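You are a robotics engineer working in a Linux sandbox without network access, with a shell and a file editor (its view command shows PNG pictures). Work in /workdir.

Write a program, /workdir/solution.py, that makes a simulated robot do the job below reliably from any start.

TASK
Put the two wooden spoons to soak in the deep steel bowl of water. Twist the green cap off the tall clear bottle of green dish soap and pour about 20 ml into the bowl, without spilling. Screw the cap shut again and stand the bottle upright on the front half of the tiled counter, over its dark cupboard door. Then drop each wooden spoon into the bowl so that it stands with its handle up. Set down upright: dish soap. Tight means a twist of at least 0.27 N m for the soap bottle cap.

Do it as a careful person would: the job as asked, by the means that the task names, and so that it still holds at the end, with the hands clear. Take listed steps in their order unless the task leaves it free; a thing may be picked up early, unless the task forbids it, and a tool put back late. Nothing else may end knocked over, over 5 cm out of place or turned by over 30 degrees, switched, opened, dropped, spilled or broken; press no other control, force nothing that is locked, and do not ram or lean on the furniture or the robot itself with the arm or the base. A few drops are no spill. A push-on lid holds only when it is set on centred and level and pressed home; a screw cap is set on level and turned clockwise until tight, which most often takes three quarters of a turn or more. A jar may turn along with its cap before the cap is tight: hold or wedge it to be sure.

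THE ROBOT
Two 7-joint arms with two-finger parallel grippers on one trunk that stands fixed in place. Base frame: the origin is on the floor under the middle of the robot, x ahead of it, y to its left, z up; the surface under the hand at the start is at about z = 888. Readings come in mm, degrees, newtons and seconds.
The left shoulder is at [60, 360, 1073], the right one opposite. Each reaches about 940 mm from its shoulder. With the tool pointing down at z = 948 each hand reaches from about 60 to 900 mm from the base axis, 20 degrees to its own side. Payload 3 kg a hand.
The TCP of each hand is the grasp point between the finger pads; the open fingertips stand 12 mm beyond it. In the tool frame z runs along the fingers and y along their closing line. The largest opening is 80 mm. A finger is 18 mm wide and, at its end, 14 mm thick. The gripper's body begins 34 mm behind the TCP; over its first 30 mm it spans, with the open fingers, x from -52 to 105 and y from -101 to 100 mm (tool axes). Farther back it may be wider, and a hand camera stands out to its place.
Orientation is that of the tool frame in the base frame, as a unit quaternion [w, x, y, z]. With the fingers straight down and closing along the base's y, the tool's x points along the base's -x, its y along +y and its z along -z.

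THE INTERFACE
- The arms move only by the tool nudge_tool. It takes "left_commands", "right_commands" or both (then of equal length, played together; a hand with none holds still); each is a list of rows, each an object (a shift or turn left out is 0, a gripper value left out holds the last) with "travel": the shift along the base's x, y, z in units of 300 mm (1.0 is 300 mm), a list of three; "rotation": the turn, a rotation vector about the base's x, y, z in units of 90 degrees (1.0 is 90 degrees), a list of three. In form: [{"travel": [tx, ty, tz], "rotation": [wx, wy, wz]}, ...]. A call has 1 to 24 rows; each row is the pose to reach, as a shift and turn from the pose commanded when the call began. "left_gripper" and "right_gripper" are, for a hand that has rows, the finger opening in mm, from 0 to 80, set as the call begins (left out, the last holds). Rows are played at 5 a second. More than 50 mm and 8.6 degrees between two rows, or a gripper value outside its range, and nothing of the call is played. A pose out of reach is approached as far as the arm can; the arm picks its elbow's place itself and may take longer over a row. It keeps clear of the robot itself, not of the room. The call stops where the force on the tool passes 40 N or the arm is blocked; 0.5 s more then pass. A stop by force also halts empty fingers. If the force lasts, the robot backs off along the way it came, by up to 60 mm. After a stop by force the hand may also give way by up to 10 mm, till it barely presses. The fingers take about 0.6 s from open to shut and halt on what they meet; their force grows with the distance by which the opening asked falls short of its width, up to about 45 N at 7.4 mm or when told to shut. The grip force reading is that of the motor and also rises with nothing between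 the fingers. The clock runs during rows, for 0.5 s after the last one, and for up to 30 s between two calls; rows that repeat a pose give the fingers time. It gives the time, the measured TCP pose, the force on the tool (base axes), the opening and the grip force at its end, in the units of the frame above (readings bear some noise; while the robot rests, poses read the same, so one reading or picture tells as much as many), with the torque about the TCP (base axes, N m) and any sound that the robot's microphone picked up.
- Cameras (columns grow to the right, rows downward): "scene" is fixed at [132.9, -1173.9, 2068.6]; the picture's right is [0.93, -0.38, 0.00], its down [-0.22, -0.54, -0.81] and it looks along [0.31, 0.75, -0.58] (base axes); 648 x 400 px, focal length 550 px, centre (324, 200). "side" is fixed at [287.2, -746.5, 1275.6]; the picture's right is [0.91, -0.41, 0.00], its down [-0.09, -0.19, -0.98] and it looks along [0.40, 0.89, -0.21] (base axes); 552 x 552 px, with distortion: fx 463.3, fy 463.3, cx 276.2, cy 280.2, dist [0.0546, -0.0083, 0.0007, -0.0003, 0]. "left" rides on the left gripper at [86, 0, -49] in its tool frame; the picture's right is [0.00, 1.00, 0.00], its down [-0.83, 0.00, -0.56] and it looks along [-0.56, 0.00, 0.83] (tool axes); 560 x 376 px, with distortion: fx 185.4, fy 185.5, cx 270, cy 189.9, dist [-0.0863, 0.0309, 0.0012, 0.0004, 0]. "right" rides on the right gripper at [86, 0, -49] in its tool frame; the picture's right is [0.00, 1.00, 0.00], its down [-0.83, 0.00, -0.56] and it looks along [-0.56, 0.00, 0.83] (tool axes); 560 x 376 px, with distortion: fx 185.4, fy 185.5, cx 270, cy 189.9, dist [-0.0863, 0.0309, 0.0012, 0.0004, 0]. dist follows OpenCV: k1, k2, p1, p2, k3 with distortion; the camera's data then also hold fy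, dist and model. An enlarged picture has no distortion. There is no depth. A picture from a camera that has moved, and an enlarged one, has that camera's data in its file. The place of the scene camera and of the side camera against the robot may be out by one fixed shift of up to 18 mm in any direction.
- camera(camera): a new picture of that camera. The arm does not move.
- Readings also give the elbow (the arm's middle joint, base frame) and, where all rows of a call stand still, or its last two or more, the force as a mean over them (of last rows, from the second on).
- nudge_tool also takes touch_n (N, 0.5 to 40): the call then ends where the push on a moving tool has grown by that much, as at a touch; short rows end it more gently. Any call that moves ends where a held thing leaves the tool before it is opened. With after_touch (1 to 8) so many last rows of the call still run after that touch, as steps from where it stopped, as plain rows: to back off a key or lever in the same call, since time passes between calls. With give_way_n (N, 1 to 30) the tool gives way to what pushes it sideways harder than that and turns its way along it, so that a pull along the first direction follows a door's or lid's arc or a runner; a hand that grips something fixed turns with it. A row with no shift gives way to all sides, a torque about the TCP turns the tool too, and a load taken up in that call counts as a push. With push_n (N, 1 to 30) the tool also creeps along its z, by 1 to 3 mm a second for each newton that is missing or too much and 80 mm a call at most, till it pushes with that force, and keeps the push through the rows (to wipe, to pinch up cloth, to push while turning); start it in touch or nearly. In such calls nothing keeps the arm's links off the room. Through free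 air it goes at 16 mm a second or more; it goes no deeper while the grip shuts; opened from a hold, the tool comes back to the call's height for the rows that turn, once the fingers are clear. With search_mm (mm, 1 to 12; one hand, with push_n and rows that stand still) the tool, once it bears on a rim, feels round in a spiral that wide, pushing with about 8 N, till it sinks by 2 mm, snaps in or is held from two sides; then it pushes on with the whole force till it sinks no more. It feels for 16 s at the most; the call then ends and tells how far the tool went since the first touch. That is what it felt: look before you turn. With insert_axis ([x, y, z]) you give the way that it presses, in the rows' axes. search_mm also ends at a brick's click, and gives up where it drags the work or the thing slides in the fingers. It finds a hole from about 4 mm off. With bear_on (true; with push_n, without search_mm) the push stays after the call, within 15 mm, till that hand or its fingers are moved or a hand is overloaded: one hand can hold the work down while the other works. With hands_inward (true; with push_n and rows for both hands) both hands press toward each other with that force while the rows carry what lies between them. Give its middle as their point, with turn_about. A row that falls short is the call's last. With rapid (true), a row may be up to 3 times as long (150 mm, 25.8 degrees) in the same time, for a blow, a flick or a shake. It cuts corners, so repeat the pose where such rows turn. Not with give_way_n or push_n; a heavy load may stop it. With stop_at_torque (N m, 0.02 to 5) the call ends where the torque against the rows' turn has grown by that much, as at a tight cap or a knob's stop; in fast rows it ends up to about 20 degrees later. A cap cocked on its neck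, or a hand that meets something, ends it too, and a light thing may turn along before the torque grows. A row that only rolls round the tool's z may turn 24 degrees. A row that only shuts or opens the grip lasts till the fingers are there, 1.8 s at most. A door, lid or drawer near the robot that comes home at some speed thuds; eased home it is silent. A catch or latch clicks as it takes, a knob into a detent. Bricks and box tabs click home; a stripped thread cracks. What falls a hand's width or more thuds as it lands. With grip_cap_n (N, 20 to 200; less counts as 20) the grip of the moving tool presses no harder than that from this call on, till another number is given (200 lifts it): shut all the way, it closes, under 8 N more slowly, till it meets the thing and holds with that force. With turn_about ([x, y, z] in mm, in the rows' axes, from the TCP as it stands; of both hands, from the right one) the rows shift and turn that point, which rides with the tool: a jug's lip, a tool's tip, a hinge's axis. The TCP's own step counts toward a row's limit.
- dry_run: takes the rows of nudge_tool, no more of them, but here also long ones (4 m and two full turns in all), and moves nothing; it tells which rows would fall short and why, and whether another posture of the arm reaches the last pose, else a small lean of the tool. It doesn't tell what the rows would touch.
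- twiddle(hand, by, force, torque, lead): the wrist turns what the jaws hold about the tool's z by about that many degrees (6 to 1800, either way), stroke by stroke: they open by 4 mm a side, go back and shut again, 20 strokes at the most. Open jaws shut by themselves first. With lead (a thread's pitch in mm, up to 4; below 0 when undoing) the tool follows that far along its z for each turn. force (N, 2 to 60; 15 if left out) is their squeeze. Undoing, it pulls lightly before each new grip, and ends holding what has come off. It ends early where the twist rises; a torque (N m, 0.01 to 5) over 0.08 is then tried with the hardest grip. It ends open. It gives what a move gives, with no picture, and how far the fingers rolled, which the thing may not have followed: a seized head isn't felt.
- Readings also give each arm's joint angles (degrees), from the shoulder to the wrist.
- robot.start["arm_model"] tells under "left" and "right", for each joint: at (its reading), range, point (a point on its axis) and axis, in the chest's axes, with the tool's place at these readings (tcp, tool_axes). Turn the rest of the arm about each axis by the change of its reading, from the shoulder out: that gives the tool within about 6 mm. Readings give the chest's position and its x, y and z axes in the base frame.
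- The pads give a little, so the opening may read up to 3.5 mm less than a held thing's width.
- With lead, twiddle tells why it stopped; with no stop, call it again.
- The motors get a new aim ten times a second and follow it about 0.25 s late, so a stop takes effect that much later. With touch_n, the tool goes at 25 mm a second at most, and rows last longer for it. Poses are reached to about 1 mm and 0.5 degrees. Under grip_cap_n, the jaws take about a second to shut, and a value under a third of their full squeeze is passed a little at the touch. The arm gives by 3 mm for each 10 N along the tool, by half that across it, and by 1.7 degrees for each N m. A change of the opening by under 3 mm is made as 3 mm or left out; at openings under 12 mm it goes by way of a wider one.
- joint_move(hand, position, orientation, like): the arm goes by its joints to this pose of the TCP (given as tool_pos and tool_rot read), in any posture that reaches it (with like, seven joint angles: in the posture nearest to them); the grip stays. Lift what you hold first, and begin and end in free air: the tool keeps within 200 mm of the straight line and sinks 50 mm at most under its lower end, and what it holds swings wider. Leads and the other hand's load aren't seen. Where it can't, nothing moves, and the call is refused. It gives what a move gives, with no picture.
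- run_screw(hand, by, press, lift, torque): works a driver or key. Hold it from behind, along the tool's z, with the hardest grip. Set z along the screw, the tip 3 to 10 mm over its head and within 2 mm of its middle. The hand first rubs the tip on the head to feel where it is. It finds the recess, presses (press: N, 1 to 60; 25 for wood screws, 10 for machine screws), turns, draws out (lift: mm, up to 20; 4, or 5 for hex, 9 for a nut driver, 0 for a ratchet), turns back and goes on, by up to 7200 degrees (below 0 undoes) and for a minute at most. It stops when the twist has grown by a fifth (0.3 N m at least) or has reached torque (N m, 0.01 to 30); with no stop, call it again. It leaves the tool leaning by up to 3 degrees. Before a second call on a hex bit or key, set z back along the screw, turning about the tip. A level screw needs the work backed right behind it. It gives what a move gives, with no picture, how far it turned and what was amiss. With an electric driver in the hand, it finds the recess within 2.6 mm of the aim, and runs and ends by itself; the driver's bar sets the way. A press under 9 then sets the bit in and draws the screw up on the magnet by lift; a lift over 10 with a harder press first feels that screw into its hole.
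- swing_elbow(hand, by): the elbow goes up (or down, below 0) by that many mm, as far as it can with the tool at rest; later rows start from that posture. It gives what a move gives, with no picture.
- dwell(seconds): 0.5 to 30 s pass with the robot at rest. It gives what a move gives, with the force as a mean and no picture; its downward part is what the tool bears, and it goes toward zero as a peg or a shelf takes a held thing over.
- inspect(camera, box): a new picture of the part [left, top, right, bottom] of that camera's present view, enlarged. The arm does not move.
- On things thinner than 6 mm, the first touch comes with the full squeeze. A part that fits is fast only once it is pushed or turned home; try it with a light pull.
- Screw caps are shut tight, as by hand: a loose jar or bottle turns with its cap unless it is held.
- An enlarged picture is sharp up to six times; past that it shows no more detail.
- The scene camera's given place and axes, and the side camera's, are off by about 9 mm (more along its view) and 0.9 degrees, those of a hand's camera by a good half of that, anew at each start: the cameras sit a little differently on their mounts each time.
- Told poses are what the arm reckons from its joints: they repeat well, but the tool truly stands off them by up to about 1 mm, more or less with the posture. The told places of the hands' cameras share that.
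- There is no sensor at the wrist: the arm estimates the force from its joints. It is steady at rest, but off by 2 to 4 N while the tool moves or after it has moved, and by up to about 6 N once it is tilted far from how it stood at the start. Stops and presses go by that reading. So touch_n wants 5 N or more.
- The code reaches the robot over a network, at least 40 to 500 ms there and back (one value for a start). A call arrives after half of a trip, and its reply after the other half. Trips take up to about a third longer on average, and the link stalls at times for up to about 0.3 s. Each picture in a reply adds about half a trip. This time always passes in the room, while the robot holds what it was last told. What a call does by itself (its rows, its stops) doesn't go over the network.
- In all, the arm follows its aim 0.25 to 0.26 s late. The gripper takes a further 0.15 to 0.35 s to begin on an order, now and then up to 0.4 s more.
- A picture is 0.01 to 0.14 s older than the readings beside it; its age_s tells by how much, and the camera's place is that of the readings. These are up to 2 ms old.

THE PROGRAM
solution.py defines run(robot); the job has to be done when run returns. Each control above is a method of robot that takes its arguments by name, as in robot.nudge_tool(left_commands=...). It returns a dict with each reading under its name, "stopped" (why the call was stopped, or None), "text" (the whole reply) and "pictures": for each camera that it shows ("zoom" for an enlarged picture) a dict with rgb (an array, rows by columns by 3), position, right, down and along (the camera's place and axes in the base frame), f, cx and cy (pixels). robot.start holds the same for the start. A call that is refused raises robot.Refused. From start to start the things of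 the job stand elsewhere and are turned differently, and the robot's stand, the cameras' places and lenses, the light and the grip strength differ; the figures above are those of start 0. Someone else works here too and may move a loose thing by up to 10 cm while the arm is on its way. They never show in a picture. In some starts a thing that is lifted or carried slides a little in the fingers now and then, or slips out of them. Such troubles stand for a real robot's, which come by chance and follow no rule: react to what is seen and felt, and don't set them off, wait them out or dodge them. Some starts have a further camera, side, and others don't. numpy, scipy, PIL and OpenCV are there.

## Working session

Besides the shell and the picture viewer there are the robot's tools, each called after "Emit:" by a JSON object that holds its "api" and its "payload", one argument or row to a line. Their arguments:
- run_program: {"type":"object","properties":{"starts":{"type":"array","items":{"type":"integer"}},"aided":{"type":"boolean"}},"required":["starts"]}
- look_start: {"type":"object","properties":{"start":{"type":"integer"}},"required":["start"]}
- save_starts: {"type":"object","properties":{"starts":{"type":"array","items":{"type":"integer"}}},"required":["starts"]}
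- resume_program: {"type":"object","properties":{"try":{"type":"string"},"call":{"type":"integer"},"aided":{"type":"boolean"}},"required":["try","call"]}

Start 0 reads:
clock: 0.0
left_tool_pos: [432.9, 218.8, 1367.1]
left_tool_rot: [0.0, 0.0, 1.0, 0.0]
left_ft_force: [0.0, 0.0, 0.0]
left_wrist_torque: [0.0, 0.0, 0.0]
left_grip_width: 79.9
left_finger_force: 0.1
left_joint angles: [8.9, -22.0, 8.3, 97.0, 3.2, 104.8, 17.4]
left_elbow: [16.0, 354.9, 1397.1]
right_tool_pos: [580.0, -203.9, 1302.7]
right_tool_rot: [0.0, 0.001, 1.0, 0.0]
right_ft_force: [0.0, 0.0, 0.0]
right_wrist_torque: [0.0, 0.0, 0.0]
right_grip_width: 79.9
right_finger_force: 0.1
right_joint angles: [11.1, -0.3, 5.6, 84.5, 0.0, 95.7, 16.8]
right_elbow: [138.1, -337.1, 1388.9]
chest position: [0.1, -0.0, 1073.0]
chest axes: [[1.0, -0.0002, 0.0], [0.0002, 1.0, 0.0], [0.0, 0.0, 1.0]]
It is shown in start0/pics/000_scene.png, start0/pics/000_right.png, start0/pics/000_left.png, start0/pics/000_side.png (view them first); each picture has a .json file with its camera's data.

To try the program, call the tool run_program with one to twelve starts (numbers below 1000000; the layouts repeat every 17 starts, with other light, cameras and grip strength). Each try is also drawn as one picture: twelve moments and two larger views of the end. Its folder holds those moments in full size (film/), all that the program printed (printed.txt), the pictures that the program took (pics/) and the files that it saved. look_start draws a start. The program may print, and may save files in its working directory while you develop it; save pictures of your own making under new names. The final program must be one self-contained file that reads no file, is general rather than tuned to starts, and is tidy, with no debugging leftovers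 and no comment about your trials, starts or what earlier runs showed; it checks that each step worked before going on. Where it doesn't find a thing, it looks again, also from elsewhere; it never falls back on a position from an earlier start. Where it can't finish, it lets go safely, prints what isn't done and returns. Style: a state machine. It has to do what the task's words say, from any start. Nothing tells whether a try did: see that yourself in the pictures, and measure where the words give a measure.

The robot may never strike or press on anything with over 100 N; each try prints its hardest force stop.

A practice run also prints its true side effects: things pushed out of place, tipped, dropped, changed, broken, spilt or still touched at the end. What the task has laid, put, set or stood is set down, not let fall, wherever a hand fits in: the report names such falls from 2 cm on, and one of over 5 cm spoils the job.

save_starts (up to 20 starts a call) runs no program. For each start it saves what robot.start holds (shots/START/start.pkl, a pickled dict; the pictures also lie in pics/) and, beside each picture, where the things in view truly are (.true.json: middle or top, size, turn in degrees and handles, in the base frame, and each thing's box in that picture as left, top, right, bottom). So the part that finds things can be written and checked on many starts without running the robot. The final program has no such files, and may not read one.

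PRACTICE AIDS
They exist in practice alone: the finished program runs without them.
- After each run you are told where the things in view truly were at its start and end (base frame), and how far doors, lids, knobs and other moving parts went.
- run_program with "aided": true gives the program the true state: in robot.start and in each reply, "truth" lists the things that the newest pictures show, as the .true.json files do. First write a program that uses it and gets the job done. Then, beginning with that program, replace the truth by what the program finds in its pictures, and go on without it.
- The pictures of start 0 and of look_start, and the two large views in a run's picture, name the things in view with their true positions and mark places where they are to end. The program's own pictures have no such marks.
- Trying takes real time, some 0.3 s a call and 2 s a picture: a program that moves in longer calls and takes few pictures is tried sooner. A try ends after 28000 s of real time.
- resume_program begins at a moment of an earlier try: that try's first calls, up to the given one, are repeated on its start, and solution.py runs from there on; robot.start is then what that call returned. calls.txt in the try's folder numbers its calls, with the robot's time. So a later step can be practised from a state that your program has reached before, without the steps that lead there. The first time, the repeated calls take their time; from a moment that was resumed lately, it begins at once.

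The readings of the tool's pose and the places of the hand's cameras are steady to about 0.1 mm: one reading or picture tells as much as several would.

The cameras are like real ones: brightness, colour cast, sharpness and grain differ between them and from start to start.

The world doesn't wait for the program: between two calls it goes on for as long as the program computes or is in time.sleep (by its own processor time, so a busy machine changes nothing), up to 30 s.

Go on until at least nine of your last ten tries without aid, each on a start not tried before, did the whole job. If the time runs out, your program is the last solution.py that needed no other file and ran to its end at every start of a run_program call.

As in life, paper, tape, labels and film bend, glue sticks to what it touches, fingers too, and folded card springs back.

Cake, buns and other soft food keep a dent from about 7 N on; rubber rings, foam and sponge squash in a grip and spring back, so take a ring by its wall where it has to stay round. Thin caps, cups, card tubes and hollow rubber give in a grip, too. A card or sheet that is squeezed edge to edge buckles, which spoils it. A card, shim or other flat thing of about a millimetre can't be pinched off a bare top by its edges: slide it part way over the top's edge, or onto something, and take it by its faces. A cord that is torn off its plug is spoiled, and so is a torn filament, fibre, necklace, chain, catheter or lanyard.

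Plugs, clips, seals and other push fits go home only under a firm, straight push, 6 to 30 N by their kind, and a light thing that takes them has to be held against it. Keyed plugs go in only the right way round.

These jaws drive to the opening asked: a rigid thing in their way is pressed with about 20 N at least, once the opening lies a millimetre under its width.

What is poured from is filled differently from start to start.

```bash
cd /workdir; ls -laR . | head -50; for f in start0/pics/*.json; do echo $f; cat $f; echo; done; nproc; free -g; python3 -c "import cv2, numpy, scipy, sys; print(cv2.__version__, numpy.__version__, scipy.__version__, sys.version)"
```

```text
.:
total 16
drwxr-xr-x  4 agent agent 4096 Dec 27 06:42 .
drwxr-xr-x 22 root  root  4096 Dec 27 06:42 ..
drwxr-xr-x  2 agent agent 4096 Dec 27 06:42 pics
drwxr-xr-x  3 agent agent 4096 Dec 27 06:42 start0

./pics:
total 8
drwxr-xr-x 2 agent agent 4096 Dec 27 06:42 .
drwxr-xr-x 4 agent agent 4096 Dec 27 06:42 ..

./start0:
total 12
drwxr-xr-x 3 agent agent 4096 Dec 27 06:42 .
drwxr-xr-x 4 agent agent 4096 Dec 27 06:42 ..
drwxr-xr-x 2 agent agent 4096 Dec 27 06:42 pics

./start0/pics:
total 1448
drwxr-xr-x 2 agent agent   4096 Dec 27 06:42 .
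drwxr-xr-x 3 agent agent   4096 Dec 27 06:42 ..
-rw-r--r-- 1 agent agent    268 Jan  1  1970 000_left.json
-rw-r--r-- 1 agent agent 289836 Jan  1  1970 000_left.png
-rw-r--r-- 1 agent agent    271 Jan  1  1970 000_right.json
-rw-r--r-- 1 agent agent 303561 Jan  1  1970 000_right.png
-rw-r--r-- 1 agent agent    197 Jan  1  1970 000_scene.json
-rw-r--r-- 1 agent agent 445284 Jan  1  1970 000_scene.png
-rw-r--r-- 1 agent agent    276 Jan  1  1970 000_side.json
-rw-r--r-- 1 agent agent 411514 Jan  1  1970 000_side.png
start0/pics/000_left.json
{"position": [347.9, 219.3, 1416.2], "right": [0.0003, 1.0, -0.0003], "down": [0.8278, -0.0, 0.561], "along": [0.561, -0.0004, -0.8278], "f": 185.4, "cx": 270.0, "cy": 189.9, "fy": 185.5, "dist": [-0.0863, 0.0309, 0.0012, 0.0004, 0], "model": "radial", "age_s": 0.051}
start0/pics/000_right.json
{"position": [493.7, -203.9, 1351.5], "right": [0.0002, 1.0, -0.001], "down": [0.8277, 0.0004, 0.5611], "along": [0.5611, -0.001, -0.8277], "f": 185.4, "cx": 270.0, "cy": 189.9, "fy": 185.5, "dist": [-0.0863, 0.0309, 0.0012, 0.0004, 0], "model": "radial", "age_s": 0.026}
start0/pics/000_scene.json
{"position": [132.9, -1173.9, 2068.6], "right": [0.9261, -0.3774, 0.0], "down": [-0.2204, -0.5409, -0.8117], "along": [0.3063, 0.7517, -0.584], "f": 549.5, "cx": 324.0, "cy": 200.0, "age_s": 0.035}
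start0/pics/000_side.json
{"position": [287.2, -746.5, 1275.6], "right": [0.9111, -0.4122, 0.0], "down": [-0.0863, -0.1908, -0.9778], "along": [0.4031, 0.8909, -0.2094], "f": 463.3, "cx": 276.2, "cy": 280.2, "fy": 463.3, "dist": [0.0546, -0.0083, 0.0007, -0.0003, 0], "model": "radial", "age_s": 0.027}
2
               total        used        free      shared  buff/cache   available
Mem:               3           0           3           0           0           3
Swap:              0           0           0
4.12.0 2.3.5 1.16.1 3.13.15 (main, Aug  5 2026, 12:25:43) [GCC 15.3.0]
```

View /workdir/start0/pics/000_scene.png

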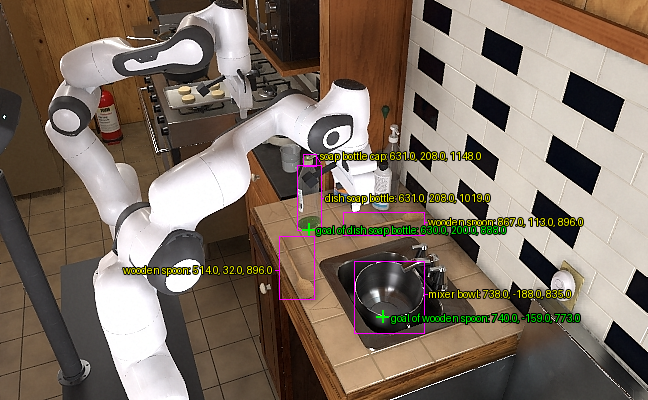

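View /workdir/start0/pics/000_right.png

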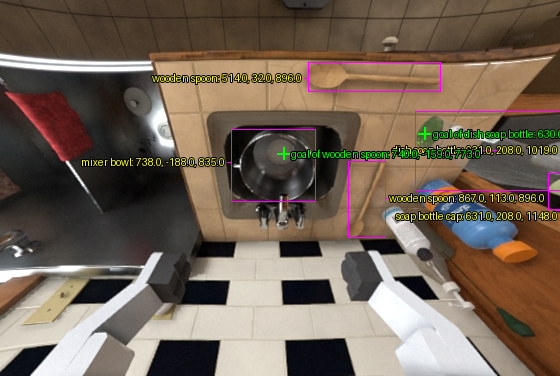

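View /workdir/start0/pics/000_left.png

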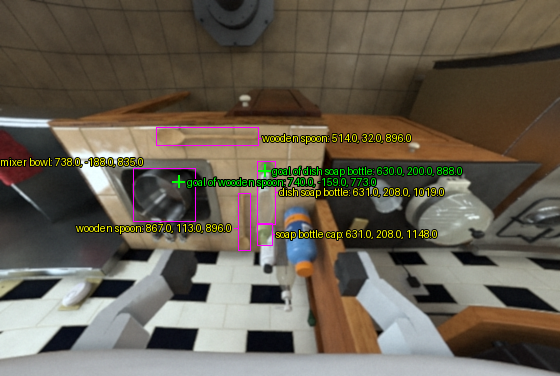

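View /workdir/start0/pics/000_side.png

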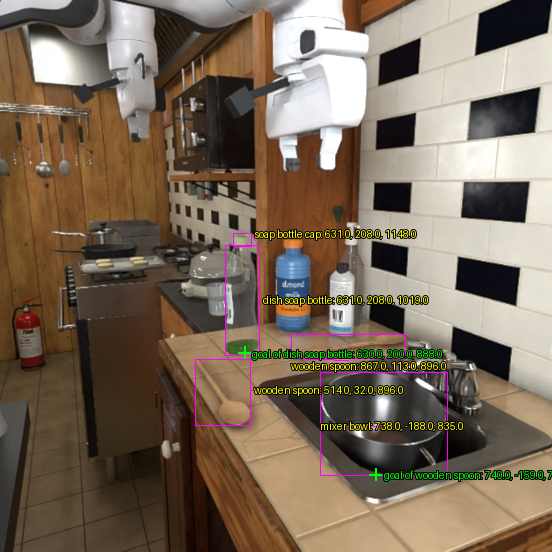

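Emit:
{"api": "save_starts", "payload": {
  "starts": [0,1,2,3,4,5,6,7,8,9,10,11,12,13,14,15,16]
}}

```text
shots/0: start.pkl, pics/000_scene.true.json, pics/000_right.true.json, pics/000_left.true.json, pics/000_side.true.json
shots/1: start.pkl, pics/000_scene.true.json, pics/000_right.true.json, pics/000_left.true.json, pics/000_side.true.json
shots/2: start.pkl, pics/000_scene.true.json, pics/000_right.true.json, pics/000_left.true.json, pics/000_side.true.json
shots/3: start.pkl, pics/000_scene.true.json, pics/000_right.true.json, pics/000_left.true.json, pics/000_side.true.json
shots/4: start.pkl, pics/000_scene.true.json, pics/000_right.true.json, pics/000_left.true.json, pics/000_side.true.json
shots/5: start.pkl, pics/000_scene.true.json, pics/000_right.true.json, pics/000_left.true.json, pics/000_side.true.json
shots/6: start.pkl, pics/000_scene.true.json, pics/000_right.true.json, pics/000_left.true.json, pics/000_side.true.json
shots/7: start.pkl, pics/000_scene.true.json, pics/000_right.true.json, pics/000_left.true.json, pics/000_side.true.json
shots/8: start.pkl, pics/000_scene.true.json, pics/000_right.true.json, pics/000_left.true.json, pics/000_side.true.json
shots/9: start.pkl, pics/000_scene.true.json, pics/000_right.true.json, pics/000_left.true.json, pics/000_side.true.json
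shots/10: start.pkl, pics/000_scene.true.json, pics/000_right.true.json, pics/000_left.true.json, pics/000_side.true.json
shots/11: start.pkl, pics/000_scene.true.json, pics/000_right.true.json, pics/000_left.true.json, pics/000_side.true.json
shots/12: start.pkl, pics/000_scene.true.json, pics/000_right.true.json, pics/000_left.true.json, pics/000_side.true.json
shots/13: start.pkl, pics/000_scene.true.json, pics/000_right.true.json, pics/000_left.true.json, pics/000_side.true.json
shots/14: start.pkl, pics/000_scene.true.json, pics/000_right.true.json, pics/000_left.true.json, pics/000_side.true.json
shots/15: start.pkl, pics/000_scene.true.json, pics/000_right.true.json, pics/000_left.true.json, pics/000_side.true.json
shots/16: start.pkl, pics/000_scene.true.json, pics/000_right.true.json, pics/000_left.true.json, pics/000_side.true.json
```

```bash
cd /workdir; ls -R shots/0; cat shots/0/pics/000_scene.true.json; echo; python3 -c "
import pickle
s=pickle.load(open('shots/0/start.pkl','rb'))
for k,v in s.items():
    if k=='pictures':
        for c,p in v.items(): print(c,{a:(b if a!='rgb' else b.shape) for a,b in p.items()})
    else: print(k,repr(v))
"
```

```text
shots/0:
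pics
start.pkl

shots/0/pics:
000_left.json
000_left.png
000_left.true.json
000_right.json
000_right.png
000_right.true.json
000_scene.json
000_scene.png
000_scene.true.json
000_side.json
000_side.png
000_side.true.json
{"time_s": 0.0, "things": [{"name": "dish soap bottle", "centre": [631.0, 208.0, 1019.0], "size": [82.0, 50.0, 262.0], "yaw": 1.0, "tilt": 0, "foot_top_z": [888.0, 1150.0], "box": [297, 165, 321, 230]}, {"name": "mixer bowl", "centre": [738.0, -188.0, 835.0], "size": [237.0, 200.0, 150.0], "yaw": -90.0, "tilt": 8, "foot_top_z": [742.0, 929.0], "handles": [[737.0, -302.0, 845.0]], "box": [354, 261, 424, 333]}, {"name": "tiled counter", "top": [630.0, 200.0, 888.0], "size": [300.0, 240.0], "yaw": -90.0}, {"name": "wooden spoon", "centre": [514.0, 32.0, 896.0], "size": [299.0, 48.0, 16.0], "yaw": -91.0, "tilt": 0, "foot_top_z": [888.0, 904.0], "handles": [[516.0, 91.0, 894.0]], "box": [279, 236, 314, 299]}, {"name": "wooden spoon", "centre": [867.0, 113.0, 896.0], "size": [299.0, 48.0, 16.0], "yaw": -3.0, "tilt": 0, "foot_top_z": [888.0, 904.0], "handles": [[808.0, 117.0, 894.0]], "box": [343, 212, 424, 235]}, {"name": "soap bottle cap", "centre": [631.0, 208.0, 1148.0], "size": [32.0, 31.0, 17.0], "yaw": 1.0, "tilt": 0, "foot_top_z": [1140.0, 1157.0], "box": [303, 154, 316, 166]}]}
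stopped None
text 'clock: 0.0\nleft_tool_pos: [432.9, 218.8, 1367.1]\nleft_tool_rot: [0.0, 0.0, 1.0, 0.0]\nleft_ft_force: [0.0, 0.0, 0.0]\nleft_wrist_torque: [0.0, 0.0, 0.0]\nleft_grip_width: 79.9\nleft_finger_force: 0.1\nleft_joint angles: [8.9, -22.0, 8.3, 97.0, 3.2, 104.8, 17.4]\nleft_elbow: [16.0, 354.9, 1397.1]\nright_tool_pos: [580.0, -203.9, 1302.7]\nright_tool_rot: [0.0, 0.001, 1.0, 0.0]\nright_ft_force: [0.0, 0.0, 0.0]\nright_wrist_torque: [0.0, 0.0, 0.0]\nright_grip_width: 79.9\nright_finger_force: 0.1\nright_joint angles: [11.1, -0.3, 5.6, 84.5, 0.0, 95.7, 16.8]\nright_elbow: [138.1, -337.1, 1388.9]\nchest position: [0.1, -0.0, 1073.0]\nchest axes: [[1.0, -0.0002, 0.0], [0.0002, 1.0, 0.0], [0.0, 0.0, 1.0]]'
clock 0.0
left_tool_pos [432.9, 218.8, 1367.1]
left_tool_rot [0.0, 0.0, 1.0, 0.0]
left_ft_force [0.0, 0.0, 0.0]
left_wrist_torque [0.0, 0.0, 0.0]
left_grip_width 79.9
left_finger_force 0.1
left_joint angles [8.9, -22.0, 8.3, 97.0, 3.2, 104.8, 17.4]
left_elbow [16.0, 354.9, 1397.1]
right_tool_pos [580.0, -203.9, 1302.7]
right_tool_rot [0.0, 0.001, 1.0, 0.0]
right_ft_force [0.0, 0.0, 0.0]
right_wrist_torque [0.0, 0.0, 0.0]
right_grip_width 79.9
right_finger_force 0.1
right_joint angles [11.1, -0.3, 5.6, 84.5, 0.0, 95.7, 16.8]
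right_elbow [138.1, -337.1, 1388.9]
chest position [0.1, -0.0, 1073.0]
chest axes [[1.0, -0.0002, 0.0], [0.0002, 1.0, 0.0], [0.0, 0.0, 1.0]]
scene {'position': array([  132.9, -1173.9,  2068.6]), 'right': array([ 0.9261, -0.3774,  0.    ]), 'down': array([-0.2204, -0.5409, -0.8117]), 'along': array([ 0.3063,  0.7517, -0.584 ]), 'f': 549.5, 'cx': 324.0, 'cy': 200.0, 'age_s': 0.035, 'rgb': (400, 648, 3)}
right {'position': array([ 493.7, -203.9, 1351.5]), 'right': array([ 2.e-04,  1.e+00, -1.e-03]), 'down': array([8.277e-01, 4.000e-04, 5.611e-01]), 'along': array([ 0.5611, -0.001 , -0.8277]), 'f': 185.4, 'cx': 270.0, 'cy': 189.9, 'fy': 185.5, 'dist': array([-0.0863,  0.0309,  0.0012,  0.0004,  0.    ]), 'model': 'radial', 'age_s': 0.026, 'rgb': (376, 560, 3)}
left {'position': array([ 347.9,  219.3, 1416.2]), 'right': array([ 3.e-04,  1.e+00, -3.e-04]), 'down': array([ 0.8278, -0.    ,  0.561 ]), 'along': array([ 5.610e-01, -4.000e-04, -8.278e-01]), 'f': 185.4, 'cx': 270.0, 'cy': 189.9, 'fy': 185.5, 'dist': array([-0.0863,  0.0309,  0.0012,  0.0004,  0.    ]), 'model': 'radial', 'age_s': 0.051, 'rgb': (376, 560, 3)}
side {'position': array([ 287.2, -746.5, 1275.6]), 'right': array([ 0.9111, -0.4122,  0.    ]), 'down': array([-0.0863, -0.1908, -0.9778]), 'along': array([ 0.4031,  0.8909, -0.2094]), 'f': 463.3, 'cx': 276.2, 'cy': 280.2, 'fy': 463.3, 'dist': array([ 0.0546, -0.0083,  0.0007, -0.0003,  0.    ]), 'model': 'radial', 'age_s': 0.027, 'rgb': (552, 552, 3)}
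arm_model {'left': {'at': [8.9, -21.99, 8.29, 96.97, 3.2, 104.8, 17.39], 'range': [[-164.0, 164.0], [-99.0, 99.0], [-164.0, 164.0], [6.0, 174.0], [-164.0, 164.0], [-33.0, 179.0], [-209.0, 119.0]], 'point': [[60.0, 360.0, 0.0], [60.0, 360.0, 0.0], [-56.9, 378.3, 293.0], [16.1, 354.8, 323.6], [348.9, 245.6, 501.2], [348.9, 245.6, 501.2], [432.8, 219.2, 394.2]], 'axis': [[0.0, 0.0, -1.0], [0.1548, 0.9879, 0.0], [0.3699, -0.0579, -0.9273], [0.2853, 0.9569, 0.054], [-0.9226, 0.2895, -0.2551], [0.2994, 0.9541, 0.0], [0.0003, -0.0001, 1.0]], 'slides': [False, False, False, False, False, False, False], 'tcp': [432.8, 219.2, 294.2], 'tool_axes': [[-1.0, 0.0005, 0.0003], [0.0005, 1.0, 0.0001], [-0.0003, 0.0001, -1.0]]}, 'right': {'at': [11.09, -0.25, 5.63, 84.53, 0.02, 95.74, 16.77], 'range': [[-164.0, 164.0], [-99.0, 99.0], [-164.0, 164.0], [6.0, 174.0], [-164.0, 164.0], [-33.0, 179.0], [-209.0, 119.0]], 'point': [[60.0, -360.0, 0.0], [60.0, -360.0, 0.0], [58.6, -360.3, 316.0], [137.7, -336.5, 316.4], [495.7, -228.9, 436.7], [495.7, -228.9, 436.7], [580.0, -203.6, 329.7]], 'axis': [[0.0, 0.0, 1.0], [-0.1924, 0.9813, 0.0], [-0.0043, -0.0008, 1.0], [-0.2877, 0.9577, -0.0004], [0.953, 0.2863, 0.0996], [-0.2877, 0.9577, -0.0001], [-0.0004, -0.0002, -1.0]], 'slides': [False, False, False, False, False, False, False], 'tcp': [579.9, -203.7, 229.7], 'tool_axes': [[-1.0, 0.0008, 0.0004], [0.0008, 1.0, -0.0002], [-0.0004, -0.0002, -1.0]]}}
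```

```bash
cd /workdir; cat > truth.py <<'E'
import json,glob,pickle,sys
def things(s):
    seen={}
    for f in sorted(glob.glob(f'shots/{s}/pics/*.true.json')):
        for t in json.load(open(f))['things']:
            key=(t['name'],tuple(t.get('centre',t.get('top'))))
            seen[key]=t
    return list(seen.values())
if __name__=='__main__':
  for s in (map(int,sys.argv[1:]) if len(sys.argv)>1 else range(17)):
    st=pickle.load(open(f'shots/{s}/start.pkl','rb'))
    print('---',s,st['left_tool_pos'],st['right_tool_pos'],list(st['pictures']), st['chest position'], st['pictures']['left']['f'],st['pictures']['left']['rgb'].shape,st['pictures']['scene']['position'])
    for t in sorted(things(s),key=lambda t:t['name']):
        print('   ',t['name'],t.get('centre',t.get('top')),t['size'],t['yaw'],t.get('tilt'),t.get('foot_top_z'),t.get('handles',''))
E
python3 truth.py
```

```text
--- 0 [432.9, 218.8, 1367.1] [580.0, -203.9, 1302.7] ['scene', 'right', 'left', 'side'] [0.1, -0.0, 1073.0] 185.4 (376, 560, 3) [  132.9 -1173.9  2068.6]
    dish soap bottle [631.0, 208.0, 1019.0] [82.0, 50.0, 262.0] 1.0 0 [888.0, 1150.0] 
    mixer bowl [738.0, -188.0, 835.0] [237.0, 200.0, 150.0] -90.0 8 [742.0, 929.0] [[737.0, -302.0, 845.0]]
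    soap bottle cap [631.0, 208.0, 1148.0] [32.0, 31.0, 17.0] 1.0 0 [1140.0, 1157.0] 
    tiled counter [630.0, 200.0, 888.0] [300.0, 240.0] -90.0 None None 
    wooden spoon [514.0, 32.0, 896.0] [299.0, 48.0, 16.0] -91.0 0 [888.0, 904.0] [[516.0, 91.0, 894.0]]
    wooden spoon [867.0, 113.0, 896.0] [299.0, 48.0, 16.0] -3.0 0 [888.0, 904.0] [[808.0, 117.0, 894.0]]
--- 1 [525.1, 316.0, 1371.1] [475.8, -94.7, 1333.8] ['scene', 'right', 'left', 'side'] [-0.1, -0.2, 1073.0] 185.4 (376, 560, 3) [ 738.7  238.  1940. ]
    bottle cap [847.0, 368.0, 1118.0] [48.0, 48.0, 20.0] -90.0 0 [1108.0, 1128.0] 
    dish soap bottle [571.0, 267.0, 1019.0] [82.0, 50.0, 262.0] 27.0 0 [888.0, 1150.0] Traceback (most recent call last):
  File "/workdir/truth.py", line 14, in <module>
    print('   ',t['name'],t.get('centre',t.get('top')),t['size'],t['yaw'],t.get('tilt'),t.get('foot_top_z'),t.get('handles',''))
                                                       ~^^^^^^^^
KeyError: 'size'
```

```bash
cd /workdir; mkdir -p v; cat > mont.py <<'E'
import sys,cv2,numpy as np
def mont(ims,cols,out,scale=1.0,labels=None):
    ims=[cv2.resize(i,None,fx=scale,fy=scale,interpolation=cv2.INTER_AREA if scale<1 else cv2.INTER_CUBIC) for i in ims]
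    h=max(i.shape[0] for i in ims);w=max(i.shape[1] for i in ims)
    rows=(len(ims)+cols-1)//cols
    M=np.zeros((rows*h,cols*w,3),np.uint8)
    for k,i in enumerate(ims):
        i=i.copy()
        if i.ndim==2:i=cv2.cvtColor(i,cv2.COLOR_GRAY2BGR)
        if labels: cv2.putText(i,str(labels[k]),(4,16),0,0.5,(0,255,255),1)
        M[k//cols*h:k//cols*h+i.shape[0],k%cols*w:k%cols*w+i.shape[1]]=i
    cv2.imwrite(out,M)
if __name__=='__main__':
    out,cols,scale=sys.argv[1],int(sys.argv[2]),float(sys.argv[3])
    fs=sys.argv[4:]
    mont([cv2.imread(f) for f in fs],cols,out,scale,[f[-28:] for f in fs])
E
python3 mont.py v/m1.png 3 1 shots/{0,1,2,3,4,5,6,7,8}/pics/000_scene.png;python3 mont.py v/m2.png 3 1 shots/{9,10,11,12,13,14,15,16}/pics/000_scene.png
```

```text
(no output)
```

```bash
cd /workdir; sed -i "s/t\['size'\],t\['yaw'\]/t.get('size'),t.get('yaw')/" truth.py; sed -i "s/t.get('handles',''))/t.get('handles',''),{k:v for k,v in t.items() if k not in ('name','centre','top','size','yaw','tilt','foot_top_z','handles','box')} or '')/" truth.py; python3 truth.py
```

```text
--- 0 [432.9, 218.8, 1367.1] [580.0, -203.9, 1302.7] ['scene', 'right', 'left', 'side'] [0.1, -0.0, 1073.0] 185.4 (376, 560, 3) [  132.9 -1173.9  2068.6]
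    dish soap bottle [631.0, 208.0, 1019.0] [82.0, 50.0, 262.0] 1.0 0 [888.0, 1150.0]  
    mixer bowl [738.0, -188.0, 835.0] [237.0, 200.0, 150.0] -90.0 8 [742.0, 929.0] [[737.0, -302.0, 845.0]] 
    soap bottle cap [631.0, 208.0, 1148.0] [32.0, 31.0, 17.0] 1.0 0 [1140.0, 1157.0]  
    tiled counter [630.0, 200.0, 888.0] [300.0, 240.0] -90.0 None None  
    wooden spoon [514.0, 32.0, 896.0] [299.0, 48.0, 16.0] -91.0 0 [888.0, 904.0] [[516.0, 91.0, 894.0]] 
    wooden spoon [867.0, 113.0, 896.0] [299.0, 48.0, 16.0] -3.0 0 [888.0, 904.0] [[808.0, 117.0, 894.0]] 
--- 1 [525.1, 316.0, 1371.1] [475.8, -94.7, 1333.8] ['scene', 'right', 'left', 'side'] [-0.1, -0.2, 1073.0] 185.4 (376, 560, 3) [ 738.7  238.  1940. ]
    bottle cap [847.0, 368.0, 1118.0] [48.0, 48.0, 20.0] -90.0 0 [1108.0, 1128.0]  
    dish soap bottle [571.0, 267.0, 1019.0] [82.0, 50.0, 262.0] 27.0 0 [888.0, 1150.0]  
    microwave power dial [670.0, 707.0, 1494.0] None None None None [[670.0, 707.0, 1494.0]] {'moves': 'turns', 'axis': [1.0, 0.0, 0.0], 'pivot': [684.0, 707.0, 1494.0], 'now': 180.0, 'shut_open': [0.0, 180.0]}
    microwave timer dial [670.0, 707.0, 1397.0] None None None None [[670.0, 707.0, 1397.0]] {'moves': 'turns', 'axis': [1.0, 0.0, 0.0], 'pivot': [684.0, 707.0, 1397.0], 'now': 0.0, 'shut_open': [0.0, 300.0]}
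    mixer bowl [738.0, -137.0, 835.0] [237.0, 200.0, 150.0] -90.0 8 [742.0, 929.0] [[737.0, -252.0, 845.0]] 
    soap bottle cap [571.0, 267.0, 1148.0] [32.0, 31.0, 17.0] 27.0 0 [1140.0, 1157.0]  
    tiled counter [630.0, 250.0, 888.0] [300.0, 240.0] -90.0 None None  
    wooden spoon [544.0, -145.0, 896.0] [299.0, 48.0, 16.0] 74.0 0 [888.0, 904.0] [[527.0, -202.0, 894.0]] 
    wooden spoon [789.0, 136.0, 896.0] [299.0, 48.0, 16.0] -171.0 0 [888.0, 904.0] [[848.0, 145.0, 894.0]] 
--- 2 [495.8, 188.1, 1380.0] [450.7, -179.4, 1346.2] ['scene', 'right', 'left', 'side'] [0.2, 0.1, 1073.0] 185.4 (376, 560, 3) [ 807.  -359.7 2269.5]
    dish soap bottle [662.0, 156.0, 1019.0] [82.0, 50.0, 262.0] -174.0 0 [888.0, 1150.0]  
    mixer bowl [788.0, -237.0, 835.0] [237.0, 200.0, 150.0] -90.0 8 [742.0, 929.0] [[787.0, -352.0, 845.0]] 
    soap bottle cap [662.0, 156.0, 1148.0] [32.0, 31.0, 17.0] -174.0 0 [1140.0, 1157.0]  
    tiled counter [680.0, 150.0, 888.0] [300.0, 240.0] -90.0 None None  
    wooden spoon [564.0, -214.0, 896.0] [299.0, 48.0, 16.0] -90.0 0 [888.0, 904.0] [[565.0, -155.0, 894.0]] 
    wooden spoon [907.0, 56.0, 896.0] [299.0, 48.0, 16.0] 175.0 0 [888.0, 904.0] [[966.0, 50.0, 894.0]] 
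--- 3 [536.0, 288.7, 1370.2] [473.3, -107.5, 1292.9] ['scene', 'right', 'left', 'side'] [-0.2, -0.2, 1073.1] 185.4 (376, 560, 3) [ 671.9 -588.2 1773.5]
    dish soap bottle [681.0, 251.0, 1019.0] [82.0, 50.0, 262.0] 175.0 0 [888.0, 1150.0]  
    mixer bowl [788.0, -137.0, 835.0] [237.0, 200.0, 150.0] -90.0 8 [742.0, 929.0] [[787.0, -252.0, 845.0]] 
    soap bottle cap [681.0, 251.0, 1148.0] [32.0, 31.0, 17.0] 175.0 0 [1140.0, 1157.0]  
    tiled counter [680.0, 250.0, 888.0] [300.0, 240.0] -90.0 None None  
    wooden spoon [596.0, -235.0, 896.0] [299.0, 48.0, 16.0] 103.0 0 [888.0, 904.0] [[609.0, -293.0, 894.0]] 
    wooden spoon [826.0, 122.0, 896.0] [299.0, 48.0, 16.0] 1.0 0 [888.0, 904.0] [[767.0, 122.0, 894.0]] 
--- 4 [400.0, 274.4, 1376.9] [463.0, -145.1, 1346.5] ['scene', 'right', 'left', 'side'] [-0.0, -0.0, 1072.9] 185.4 (376, 560, 3) [ 789.4 -228.7 1955.8]
    dish soap bottle [746.0, 265.0, 1019.0] [82.0, 50.0, 262.0] -15.0 0 [888.0, 1150.0]  
    mixer bowl [838.0, -137.0, 835.0] [237.0, 200.0, 150.0] -90.0 8 [742.0, 929.0] [[837.0, -252.0, 845.0]] 
    soap bottle cap [746.0, 265.0, 1148.0] [32.0, 31.0, 17.0] -15.0 0 [1140.0, 1157.0]  
    tiled counter [730.0, 250.0, 888.0] [300.0, 240.0] -90.0 None None  
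    wooden spoon [667.0, 11.0, 896.0] [299.0, 48.0, 16.0] -87.0 0 [888.0, 904.0] [[664.0, 70.0, 894.0]] 
    wooden spoon [919.0, 122.0, 896.0] [299.0, 48.0, 16.0] -5.0 0 [888.0, 904.0] [[860.0, 127.0, 894.0]] 
--- 5 [448.3, 185.6, 1311.3] [461.4, -151.2, 1356.1] ['scene', 'right', 'left', 'side'] [0.2, 0.1, 1073.0] 185.4 (376, 560, 3) [ 502.  -212.6 1910.1]
    dish soap bottle [690.0, 204.0, 1019.0] [82.0, 50.0, 262.0] 145.0 0 [888.0, 1150.0]  
    mixer bowl [788.0, -187.0, 835.0] [237.0, 200.0, 150.0] -90.0 8 [742.0, 929.0] [[787.0, -302.0, 845.0]] 
    soap bottle cap [690.0, 204.0, 1148.0] [32.0, 31.0, 17.0] 145.0 0 [1140.0, 1157.0]  
    tiled counter [680.0, 200.0, 888.0] [300.0, 240.0] -90.0 None None  
    wooden spoon [601.0, -61.0, 896.0] [299.0, 48.0, 16.0] 70.0 0 [888.0, 904.0] [[580.0, -117.0, 894.0]] 
    wooden spoon [911.0, 64.0, 896.0] [299.0, 48.0, 16.0] -12.0 0 [888.0, 904.0] [[853.0, 77.0, 894.0]] 
--- 6 [445.1, 193.0, 1333.8] [447.4, -186.7, 1374.0] ['scene', 'right', 'left', 'side'] [-0.2, 0.1, 1072.9] 185.4 (376, 560, 3) [ 215.  -697.9 1610.5]
    almond milk bottle [652.0, 268.0, 1000.0] [90.0, 88.0, 225.0] -90.0 0 [888.0, 1113.0]  
    bottle cap [652.0, 268.0, 1118.0] [48.0, 48.0, 20.0] -90.0 0 [1108.0, 1128.0]  
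    dish soap bottle [430.0, 162.0, 1019.0] [82.0, 50.0, 262.0] 61.0 0 [888.0, 1150.0]  
    hand soap pump [804.0, 223.0, 1157.0] None None None None [[805.0, 228.0, 1167.0]] {'moves': 'slides', 'axis': [0.0, 0.0, -1.0], 'now': -0.0, 'shut_open': [0.0, 13.0]}
    microwave timer dial [471.0, 606.0, 1397.0] None None None None [[470.0, 606.0, 1397.0]] {'moves': 'turns', 'axis': [1.0, 0.0, 0.0], 'pivot': [484.0, 606.0, 1397.0], 'now': 0.0, 'shut_open': [0.0, 300.0]}
    mixer bowl [538.0, -238.0, 835.0] [237.0, 200.0, 150.0] -90.0 8 [742.0, 929.0] [[537.0, -352.0, 845.0]] 
    soap bottle cap [430.0, 162.0, 1148.0] [32.0, 31.0, 17.0] 61.0 0 [1140.0, 1157.0]  
    tiled counter [430.0, 150.0, 888.0] [300.0, 240.0] -90.0 None None  
    wooden spoon [365.0, -206.0, 896.0] [299.0, 48.0, 16.0] -79.0 0 [888.0, 904.0] [[354.0, -148.0, 894.0]] 
    wooden spoon [783.0, -45.0, 896.0] [299.0, 48.0, 16.0] -77.0 0 [888.0, 904.0] [[770.0, 13.0, 894.0]] 
--- 7 [567.7, 291.2, 1338.1] [545.5, -199.4, 1301.9] ['scene', 'right', 'left', 'side'] [-0.1, 0.0, 1072.8] 185.4 (376, 560, 3) [ 364.4  113.4 1917.5]
    almond milk bottle [821.0, 268.0, 1000.0] [90.0, 88.0, 225.0] -90.0 0 [888.0, 1113.0]  
    bottle cap [821.0, 268.0, 1118.0] [48.0, 48.0, 20.0] -90.0 0 [1108.0, 1128.0]  
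    dish soap bottle [642.0, 167.0, 1019.0] [82.0, 50.0, 262.0] 137.0 0 [888.0, 1150.0]  
    hand soap pump [973.0, 223.0, 1157.0] None None None None [[974.0, 228.0, 1167.0]] {'moves': 'slides', 'axis': [0.0, 0.0, -1.0], 'now': -0.0, 'shut_open': [0.0, 13.0]}
    mixer bowl [738.0, -238.0, 835.0] [237.0, 200.0, 150.0] -90.0 8 [742.0, 929.0] [[737.0, -352.0, 845.0]] 
    soap bottle cap [642.0, 167.0, 1148.0] [32.0, 31.0, 17.0] 137.0 0 [1140.0, 1157.0]  
    tiled counter [630.0, 150.0, 888.0] [300.0, 240.0] -90.0 None None  
    wooden spoon [533.0, -175.0, 896.0] [299.0, 48.0, 16.0] 70.0 0 [888.0, 904.0] [[512.0, -231.0, 894.0]] 
    wooden spoon [823.0, 0.0, 896.0] [299.0, 48.0, 16.0] 178.0 0 [888.0, 904.0] [[882.0, -3.0, 894.0]] 
--- 8 [519.2, 214.2, 1370.3] [453.2, -173.1, 1385.7] ['scene', 'right', 'left', 'side'] [-0.1, -0.1, 1072.9] 185.4 (376, 560, 3) [ 633.8 -328.2 1966.6]
    dish soap bottle [644.0, 173.0, 1019.0] [82.0, 50.0, 262.0] 130.0 0 [888.0, 1150.0]  
    microwave timer dial [720.0, 607.0, 1397.0] None None None None [[720.0, 607.0, 1397.0]] {'moves': 'turns', 'axis': [1.0, 0.0, 0.0], 'pivot': [734.0, 607.0, 1397.0], 'now': 0.0, 'shut_open': [0.0, 300.0]}
    mixer bowl [788.0, -237.0, 835.0] [237.0, 200.0, 150.0] -90.0 8 [742.0, 929.0] [[787.0, -352.0, 845.0]] 
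    soap bottle cap [644.0, 173.0, 1148.0] [32.0, 31.0, 17.0] 131.0 0 [1140.0, 1157.0]  
    tiled counter [680.0, 150.0, 888.0] [300.0, 240.0] -90.0 None None  
    wooden spoon [556.0, -164.0, 896.0] [299.0, 48.0, 16.0] 91.0 0 [888.0, 904.0] [[557.0, -223.0, 894.0]] 
    wooden spoon [815.0, 63.0, 896.0] [299.0, 48.0, 16.0] -114.0 0 [888.0, 904.0] [[839.0, 117.0, 894.0]] 
--- 9 [506.5, 231.2, 1302.1] [554.0, -198.1, 1345.5] ['scene', 'right', 'left', 'side'] [-0.1, 0.0, 1072.8] 185.4 (376, 560, 3) [ 841.6 -184.8 1942. ]
    bottle cap [906.0, 318.0, 1118.0] [48.0, 48.0, 20.0] -90.0 0 [1108.0, 1128.0]  
    dish soap bottle [634.0, 206.0, 1019.0] [82.0, 50.0, 262.0] -97.0 0 [888.0, 1150.0]  
    mixer bowl [788.0, -188.0, 835.0] [237.0, 200.0, 150.0] -90.0 8 [742.0, 929.0] [[787.0, -302.0, 845.0]] 
    soap bottle cap [634.0, 206.0, 1148.0] [32.0, 31.0, 17.0] -97.0 0 [1140.0, 1157.0]  
    tiled counter [680.0, 200.0, 888.0] [300.0, 240.0] -90.0 None None  
    wooden spoon [548.0, -85.0, 896.0] [299.0, 48.0, 16.0] -89.0 0 [888.0, 904.0] [[547.0, -26.0, 894.0]] 
    wooden spoon [924.0, 62.0, 896.0] [299.0, 48.0, 16.0] -177.0 0 [888.0, 904.0] [[983.0, 65.0, 894.0]] 
--- 10 [428.2, 228.4, 1379.1] [475.3, -97.9, 1335.3] ['scene', 'right', 'left', 'side'] [0.1, -0.0, 1072.9] 185.4 (376, 560, 3) [ 853.1   29.6 1942.3]
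    dish soap bottle [652.0, 267.0, 1019.0] [82.0, 50.0, 262.0] 147.0 0 [888.0, 1150.0]  
    mixer bowl [738.0, -137.0, 835.0] [237.0, 200.0, 150.0] -90.0 8 [742.0, 929.0] [[737.0, -252.0, 845.0]] 
    soap bottle cap [652.0, 267.0, 1148.0] [32.0, 31.0, 17.0] 147.0 0 [1140.0, 1157.0]  
    tiled counter [630.0, 250.0, 888.0] [300.0, 240.0] -90.0 None None  
    wooden spoon [539.0, 33.0, 896.0] [299.0, 48.0, 16.0] 71.0 0 [888.0, 904.0] [[519.0, -23.0, 894.0]] 
    wooden spoon [822.0, 131.0, 896.0] [299.0, 48.0, 16.0] -176.0 0 [888.0, 904.0] [[881.0, 135.0, 894.0]] 
--- 11 [586.1, 372.7, 1302.6] [511.2, -177.0, 1346.9] ['scene', 'right', 'left', 'side'] [-0.0, 0.2, 1072.8] 185.4 (376, 560, 3) [ 828.4   33.1 1987.5]
    bottle cap [925.0, 318.0, 1118.0] [48.0, 48.0, 20.0] -90.0 0 [1108.0, 1128.0]  
    dish soap bottle [735.0, 234.0, 1019.0] [82.0, 50.0, 262.0] 57.0 0 [888.0, 1150.0]  
    microwave power dial [770.0, 657.0, 1494.0] None None None None [[770.0, 657.0, 1494.0]] {'moves': 'turns', 'axis': [1.0, 0.0, 0.0], 'pivot': [784.0, 657.0, 1494.0], 'now': 180.0, 'shut_open': [0.0, 180.0]}
    microwave timer dial [770.0, 657.0, 1397.0] None None None None [[770.0, 657.0, 1397.0]] {'moves': 'turns', 'axis': [1.0, 0.0, 0.0], 'pivot': [784.0, 657.0, 1397.0], 'now': 0.0, 'shut_open': [0.0, 300.0]}
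    mixer bowl [838.0, -187.0, 835.0] [237.0, 200.0, 150.0] -90.0 8 [742.0, 929.0] [[837.0, -302.0, 845.0]] 
    soap bottle cap [735.0, 234.0, 1148.0] [32.0, 31.0, 17.0] 57.0 0 [1140.0, 1157.0]  
    tiled counter [730.0, 200.0, 888.0] [300.0, 240.0] -90.0 None None  
    wooden spoon [599.0, -60.0, 896.0] [299.0, 48.0, 16.0] 97.0 0 [888.0, 904.0] [[606.0, -119.0, 894.0]] 
    wooden spoon [908.0, 73.0, 896.0] [299.0, 48.0, 16.0] 179.0 0 [888.0, 904.0] [[967.0, 72.0, 894.0]] 
--- 12 [405.4, 266.6, 1390.7] [471.7, -111.0, 1357.5] ['scene', 'right', 'left', 'side'] [0.1, 0.1, 1072.9] 185.4 (376, 560, 3) [ 852.9  -64.2 1947.2]
    dish soap bottle [713.0, 252.0, 1019.0] [82.0, 50.0, 262.0] -54.0 0 [888.0, 1150.0]  
    mixer bowl [788.0, -137.0, 835.0] [237.0, 200.0, 150.0] -90.0 8 [742.0, 929.0] [[787.0, -252.0, 845.0]] 
    soap bottle cap [713.0, 252.0, 1148.0] [32.0, 31.0, 17.0] -54.0 0 [1140.0, 1157.0]  
    tiled counter [680.0, 250.0, 888.0] [300.0, 240.0] -90.0 None None  
    wooden spoon [551.0, 48.0, 896.0] [299.0, 48.0, 16.0] 84.0 0 [888.0, 904.0] [[545.0, -11.0, 894.0]] 
    wooden spoon [910.0, 110.0, 896.0] [299.0, 48.0, 16.0] -17.0 14 [882.0, 909.0] [[853.0, 127.0, 894.0]] 
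--- 13 [478.6, 215.9, 1383.6] [551.1, -126.9, 1318.0] ['scene', 'right', 'left', 'side'] [-0.1, 0.0, 1072.8] 185.4 (376, 560, 3) [ 771.2   -9.3 1978.5]
    dish soap bottle [577.0, 227.0, 1019.0] [82.0, 50.0, 262.0] 41.0 0 [888.0, 1150.0]  
    mixer bowl [738.0, -187.0, 835.0] [237.0, 200.0, 150.0] -90.0 8 [742.0, 929.0] [[737.0, -302.0, 845.0]] 
    soap bottle cap [577.0, 227.0, 1148.0] [32.0, 31.0, 17.0] 41.0 0 [1140.0, 1157.0]  
    tiled counter [630.0, 200.0, 888.0] [300.0, 240.0] -90.0 None None  
    wooden spoon [527.0, -150.0, 896.0] [299.0, 48.0, 16.0] 108.0 0 [888.0, 904.0] [[545.0, -207.0, 894.0]] 
    wooden spoon [778.0, 126.0, 896.0] [299.0, 48.0, 16.0] -129.0 0 [888.0, 904.0] [[816.0, 172.0, 894.0]] 
--- 14 [470.8, 220.2, 1335.4] [443.2, -196.7, 1333.3] ['scene', 'right', 'left', 'side'] [0.2, -0.1, 1073.1] 185.4 (376, 560, 3) [ 870.9 -787.7 1555.2]
    dish soap bottle [733.0, 171.0, 1019.0] [82.0, 50.0, 262.0] -101.0 0 [888.0, 1150.0]  
    mixer bowl [838.0, -237.0, 835.0] [237.0, 200.0, 150.0] -90.0 8 [742.0, 929.0] [[837.0, -352.0, 845.0]] 
    soap bottle cap [733.0, 171.0, 1148.0] [32.0, 31.0, 17.0] -101.0 0 [1140.0, 1157.0]  
    tiled counter [730.0, 150.0, 888.0] [300.0, 240.0] -90.0 None None  
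    wooden spoon [633.0, -269.0, 896.0] [299.0, 48.0, 16.0] -73.0 0 [888.0, 904.0] [[616.0, -212.0, 894.0]] 
    wooden spoon [912.0, 39.0, 896.0] [299.0, 48.0, 16.0] 14.0 0 [888.0, 904.0] [[854.0, 25.0, 894.0]] 
--- 15 [505.6, 277.3, 1371.1] [474.4, -102.1, 1337.6] ['scene', 'right', 'left', 'side'] [-0.0, 0.0, 1073.0] 185.4 (376, 560, 3) [ 819.8  118.4 1986.4]
    dish soap bottle [684.0, 277.0, 1019.0] [82.0, 50.0, 262.0] 140.0 0 [888.0, 1150.0]  
    mixer bowl [788.0, -137.0, 835.0] [237.0, 200.0, 150.0] -90.0 8 [742.0, 929.0] [[787.0, -252.0, 845.0]] 
    soap bottle cap [684.0, 277.0, 1148.0] [32.0, 31.0, 17.0] 141.0 0 [1140.0, 1157.0]  
    tiled counter [680.0, 250.0, 888.0] [300.0, 240.0] -90.0 None None  
    wooden spoon [572.0, -19.0, 896.0] [299.0, 48.0, 16.0] 94.0 0 [888.0, 904.0] [[576.0, -78.0, 894.0]] 
    wooden spoon [805.0, 209.0, 896.0] [299.0, 48.0, 16.0] 85.0 0 [888.0, 904.0] [[799.0, 150.0, 894.0]] 
--- 16 [400.1, 273.6, 1366.2] [470.8, -117.4, 1350.9] ['scene', 'right', 'left', 'side'] [-0.1, 0.1, 1072.9] 185.4 (376, 560, 3) [ 792.2 -256.3 1934.2]
    dish soap bottle [595.0, 233.0, 1019.0] [82.0, 50.0, 262.0] -15.0 0 [888.0, 1150.0]  
    mixer bowl [738.0, -188.0, 835.0] [237.0, 200.0, 150.0] -90.0 8 [742.0, 929.0] [[737.0, -302.0, 845.0]] 
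    soap bottle cap [595.0, 233.0, 1148.0] [32.0, 31.0, 17.0] -15.0 0 [1140.0, 1157.0]  
    tiled counter [630.0, 200.0, 888.0] [300.0, 240.0] -90.0 None None  
    wooden spoon [547.0, -33.0, 896.0] [299.0, 48.0, 16.0] -111.0 0 [888.0, 904.0] [[569.0, 22.0, 894.0]] 
    wooden spoon [717.0, 181.0, 896.0] [299.0, 48.0, 16.0] 97.0 0 [888.0, 904.0] [[724.0, 122.0, 894.0]] 
```

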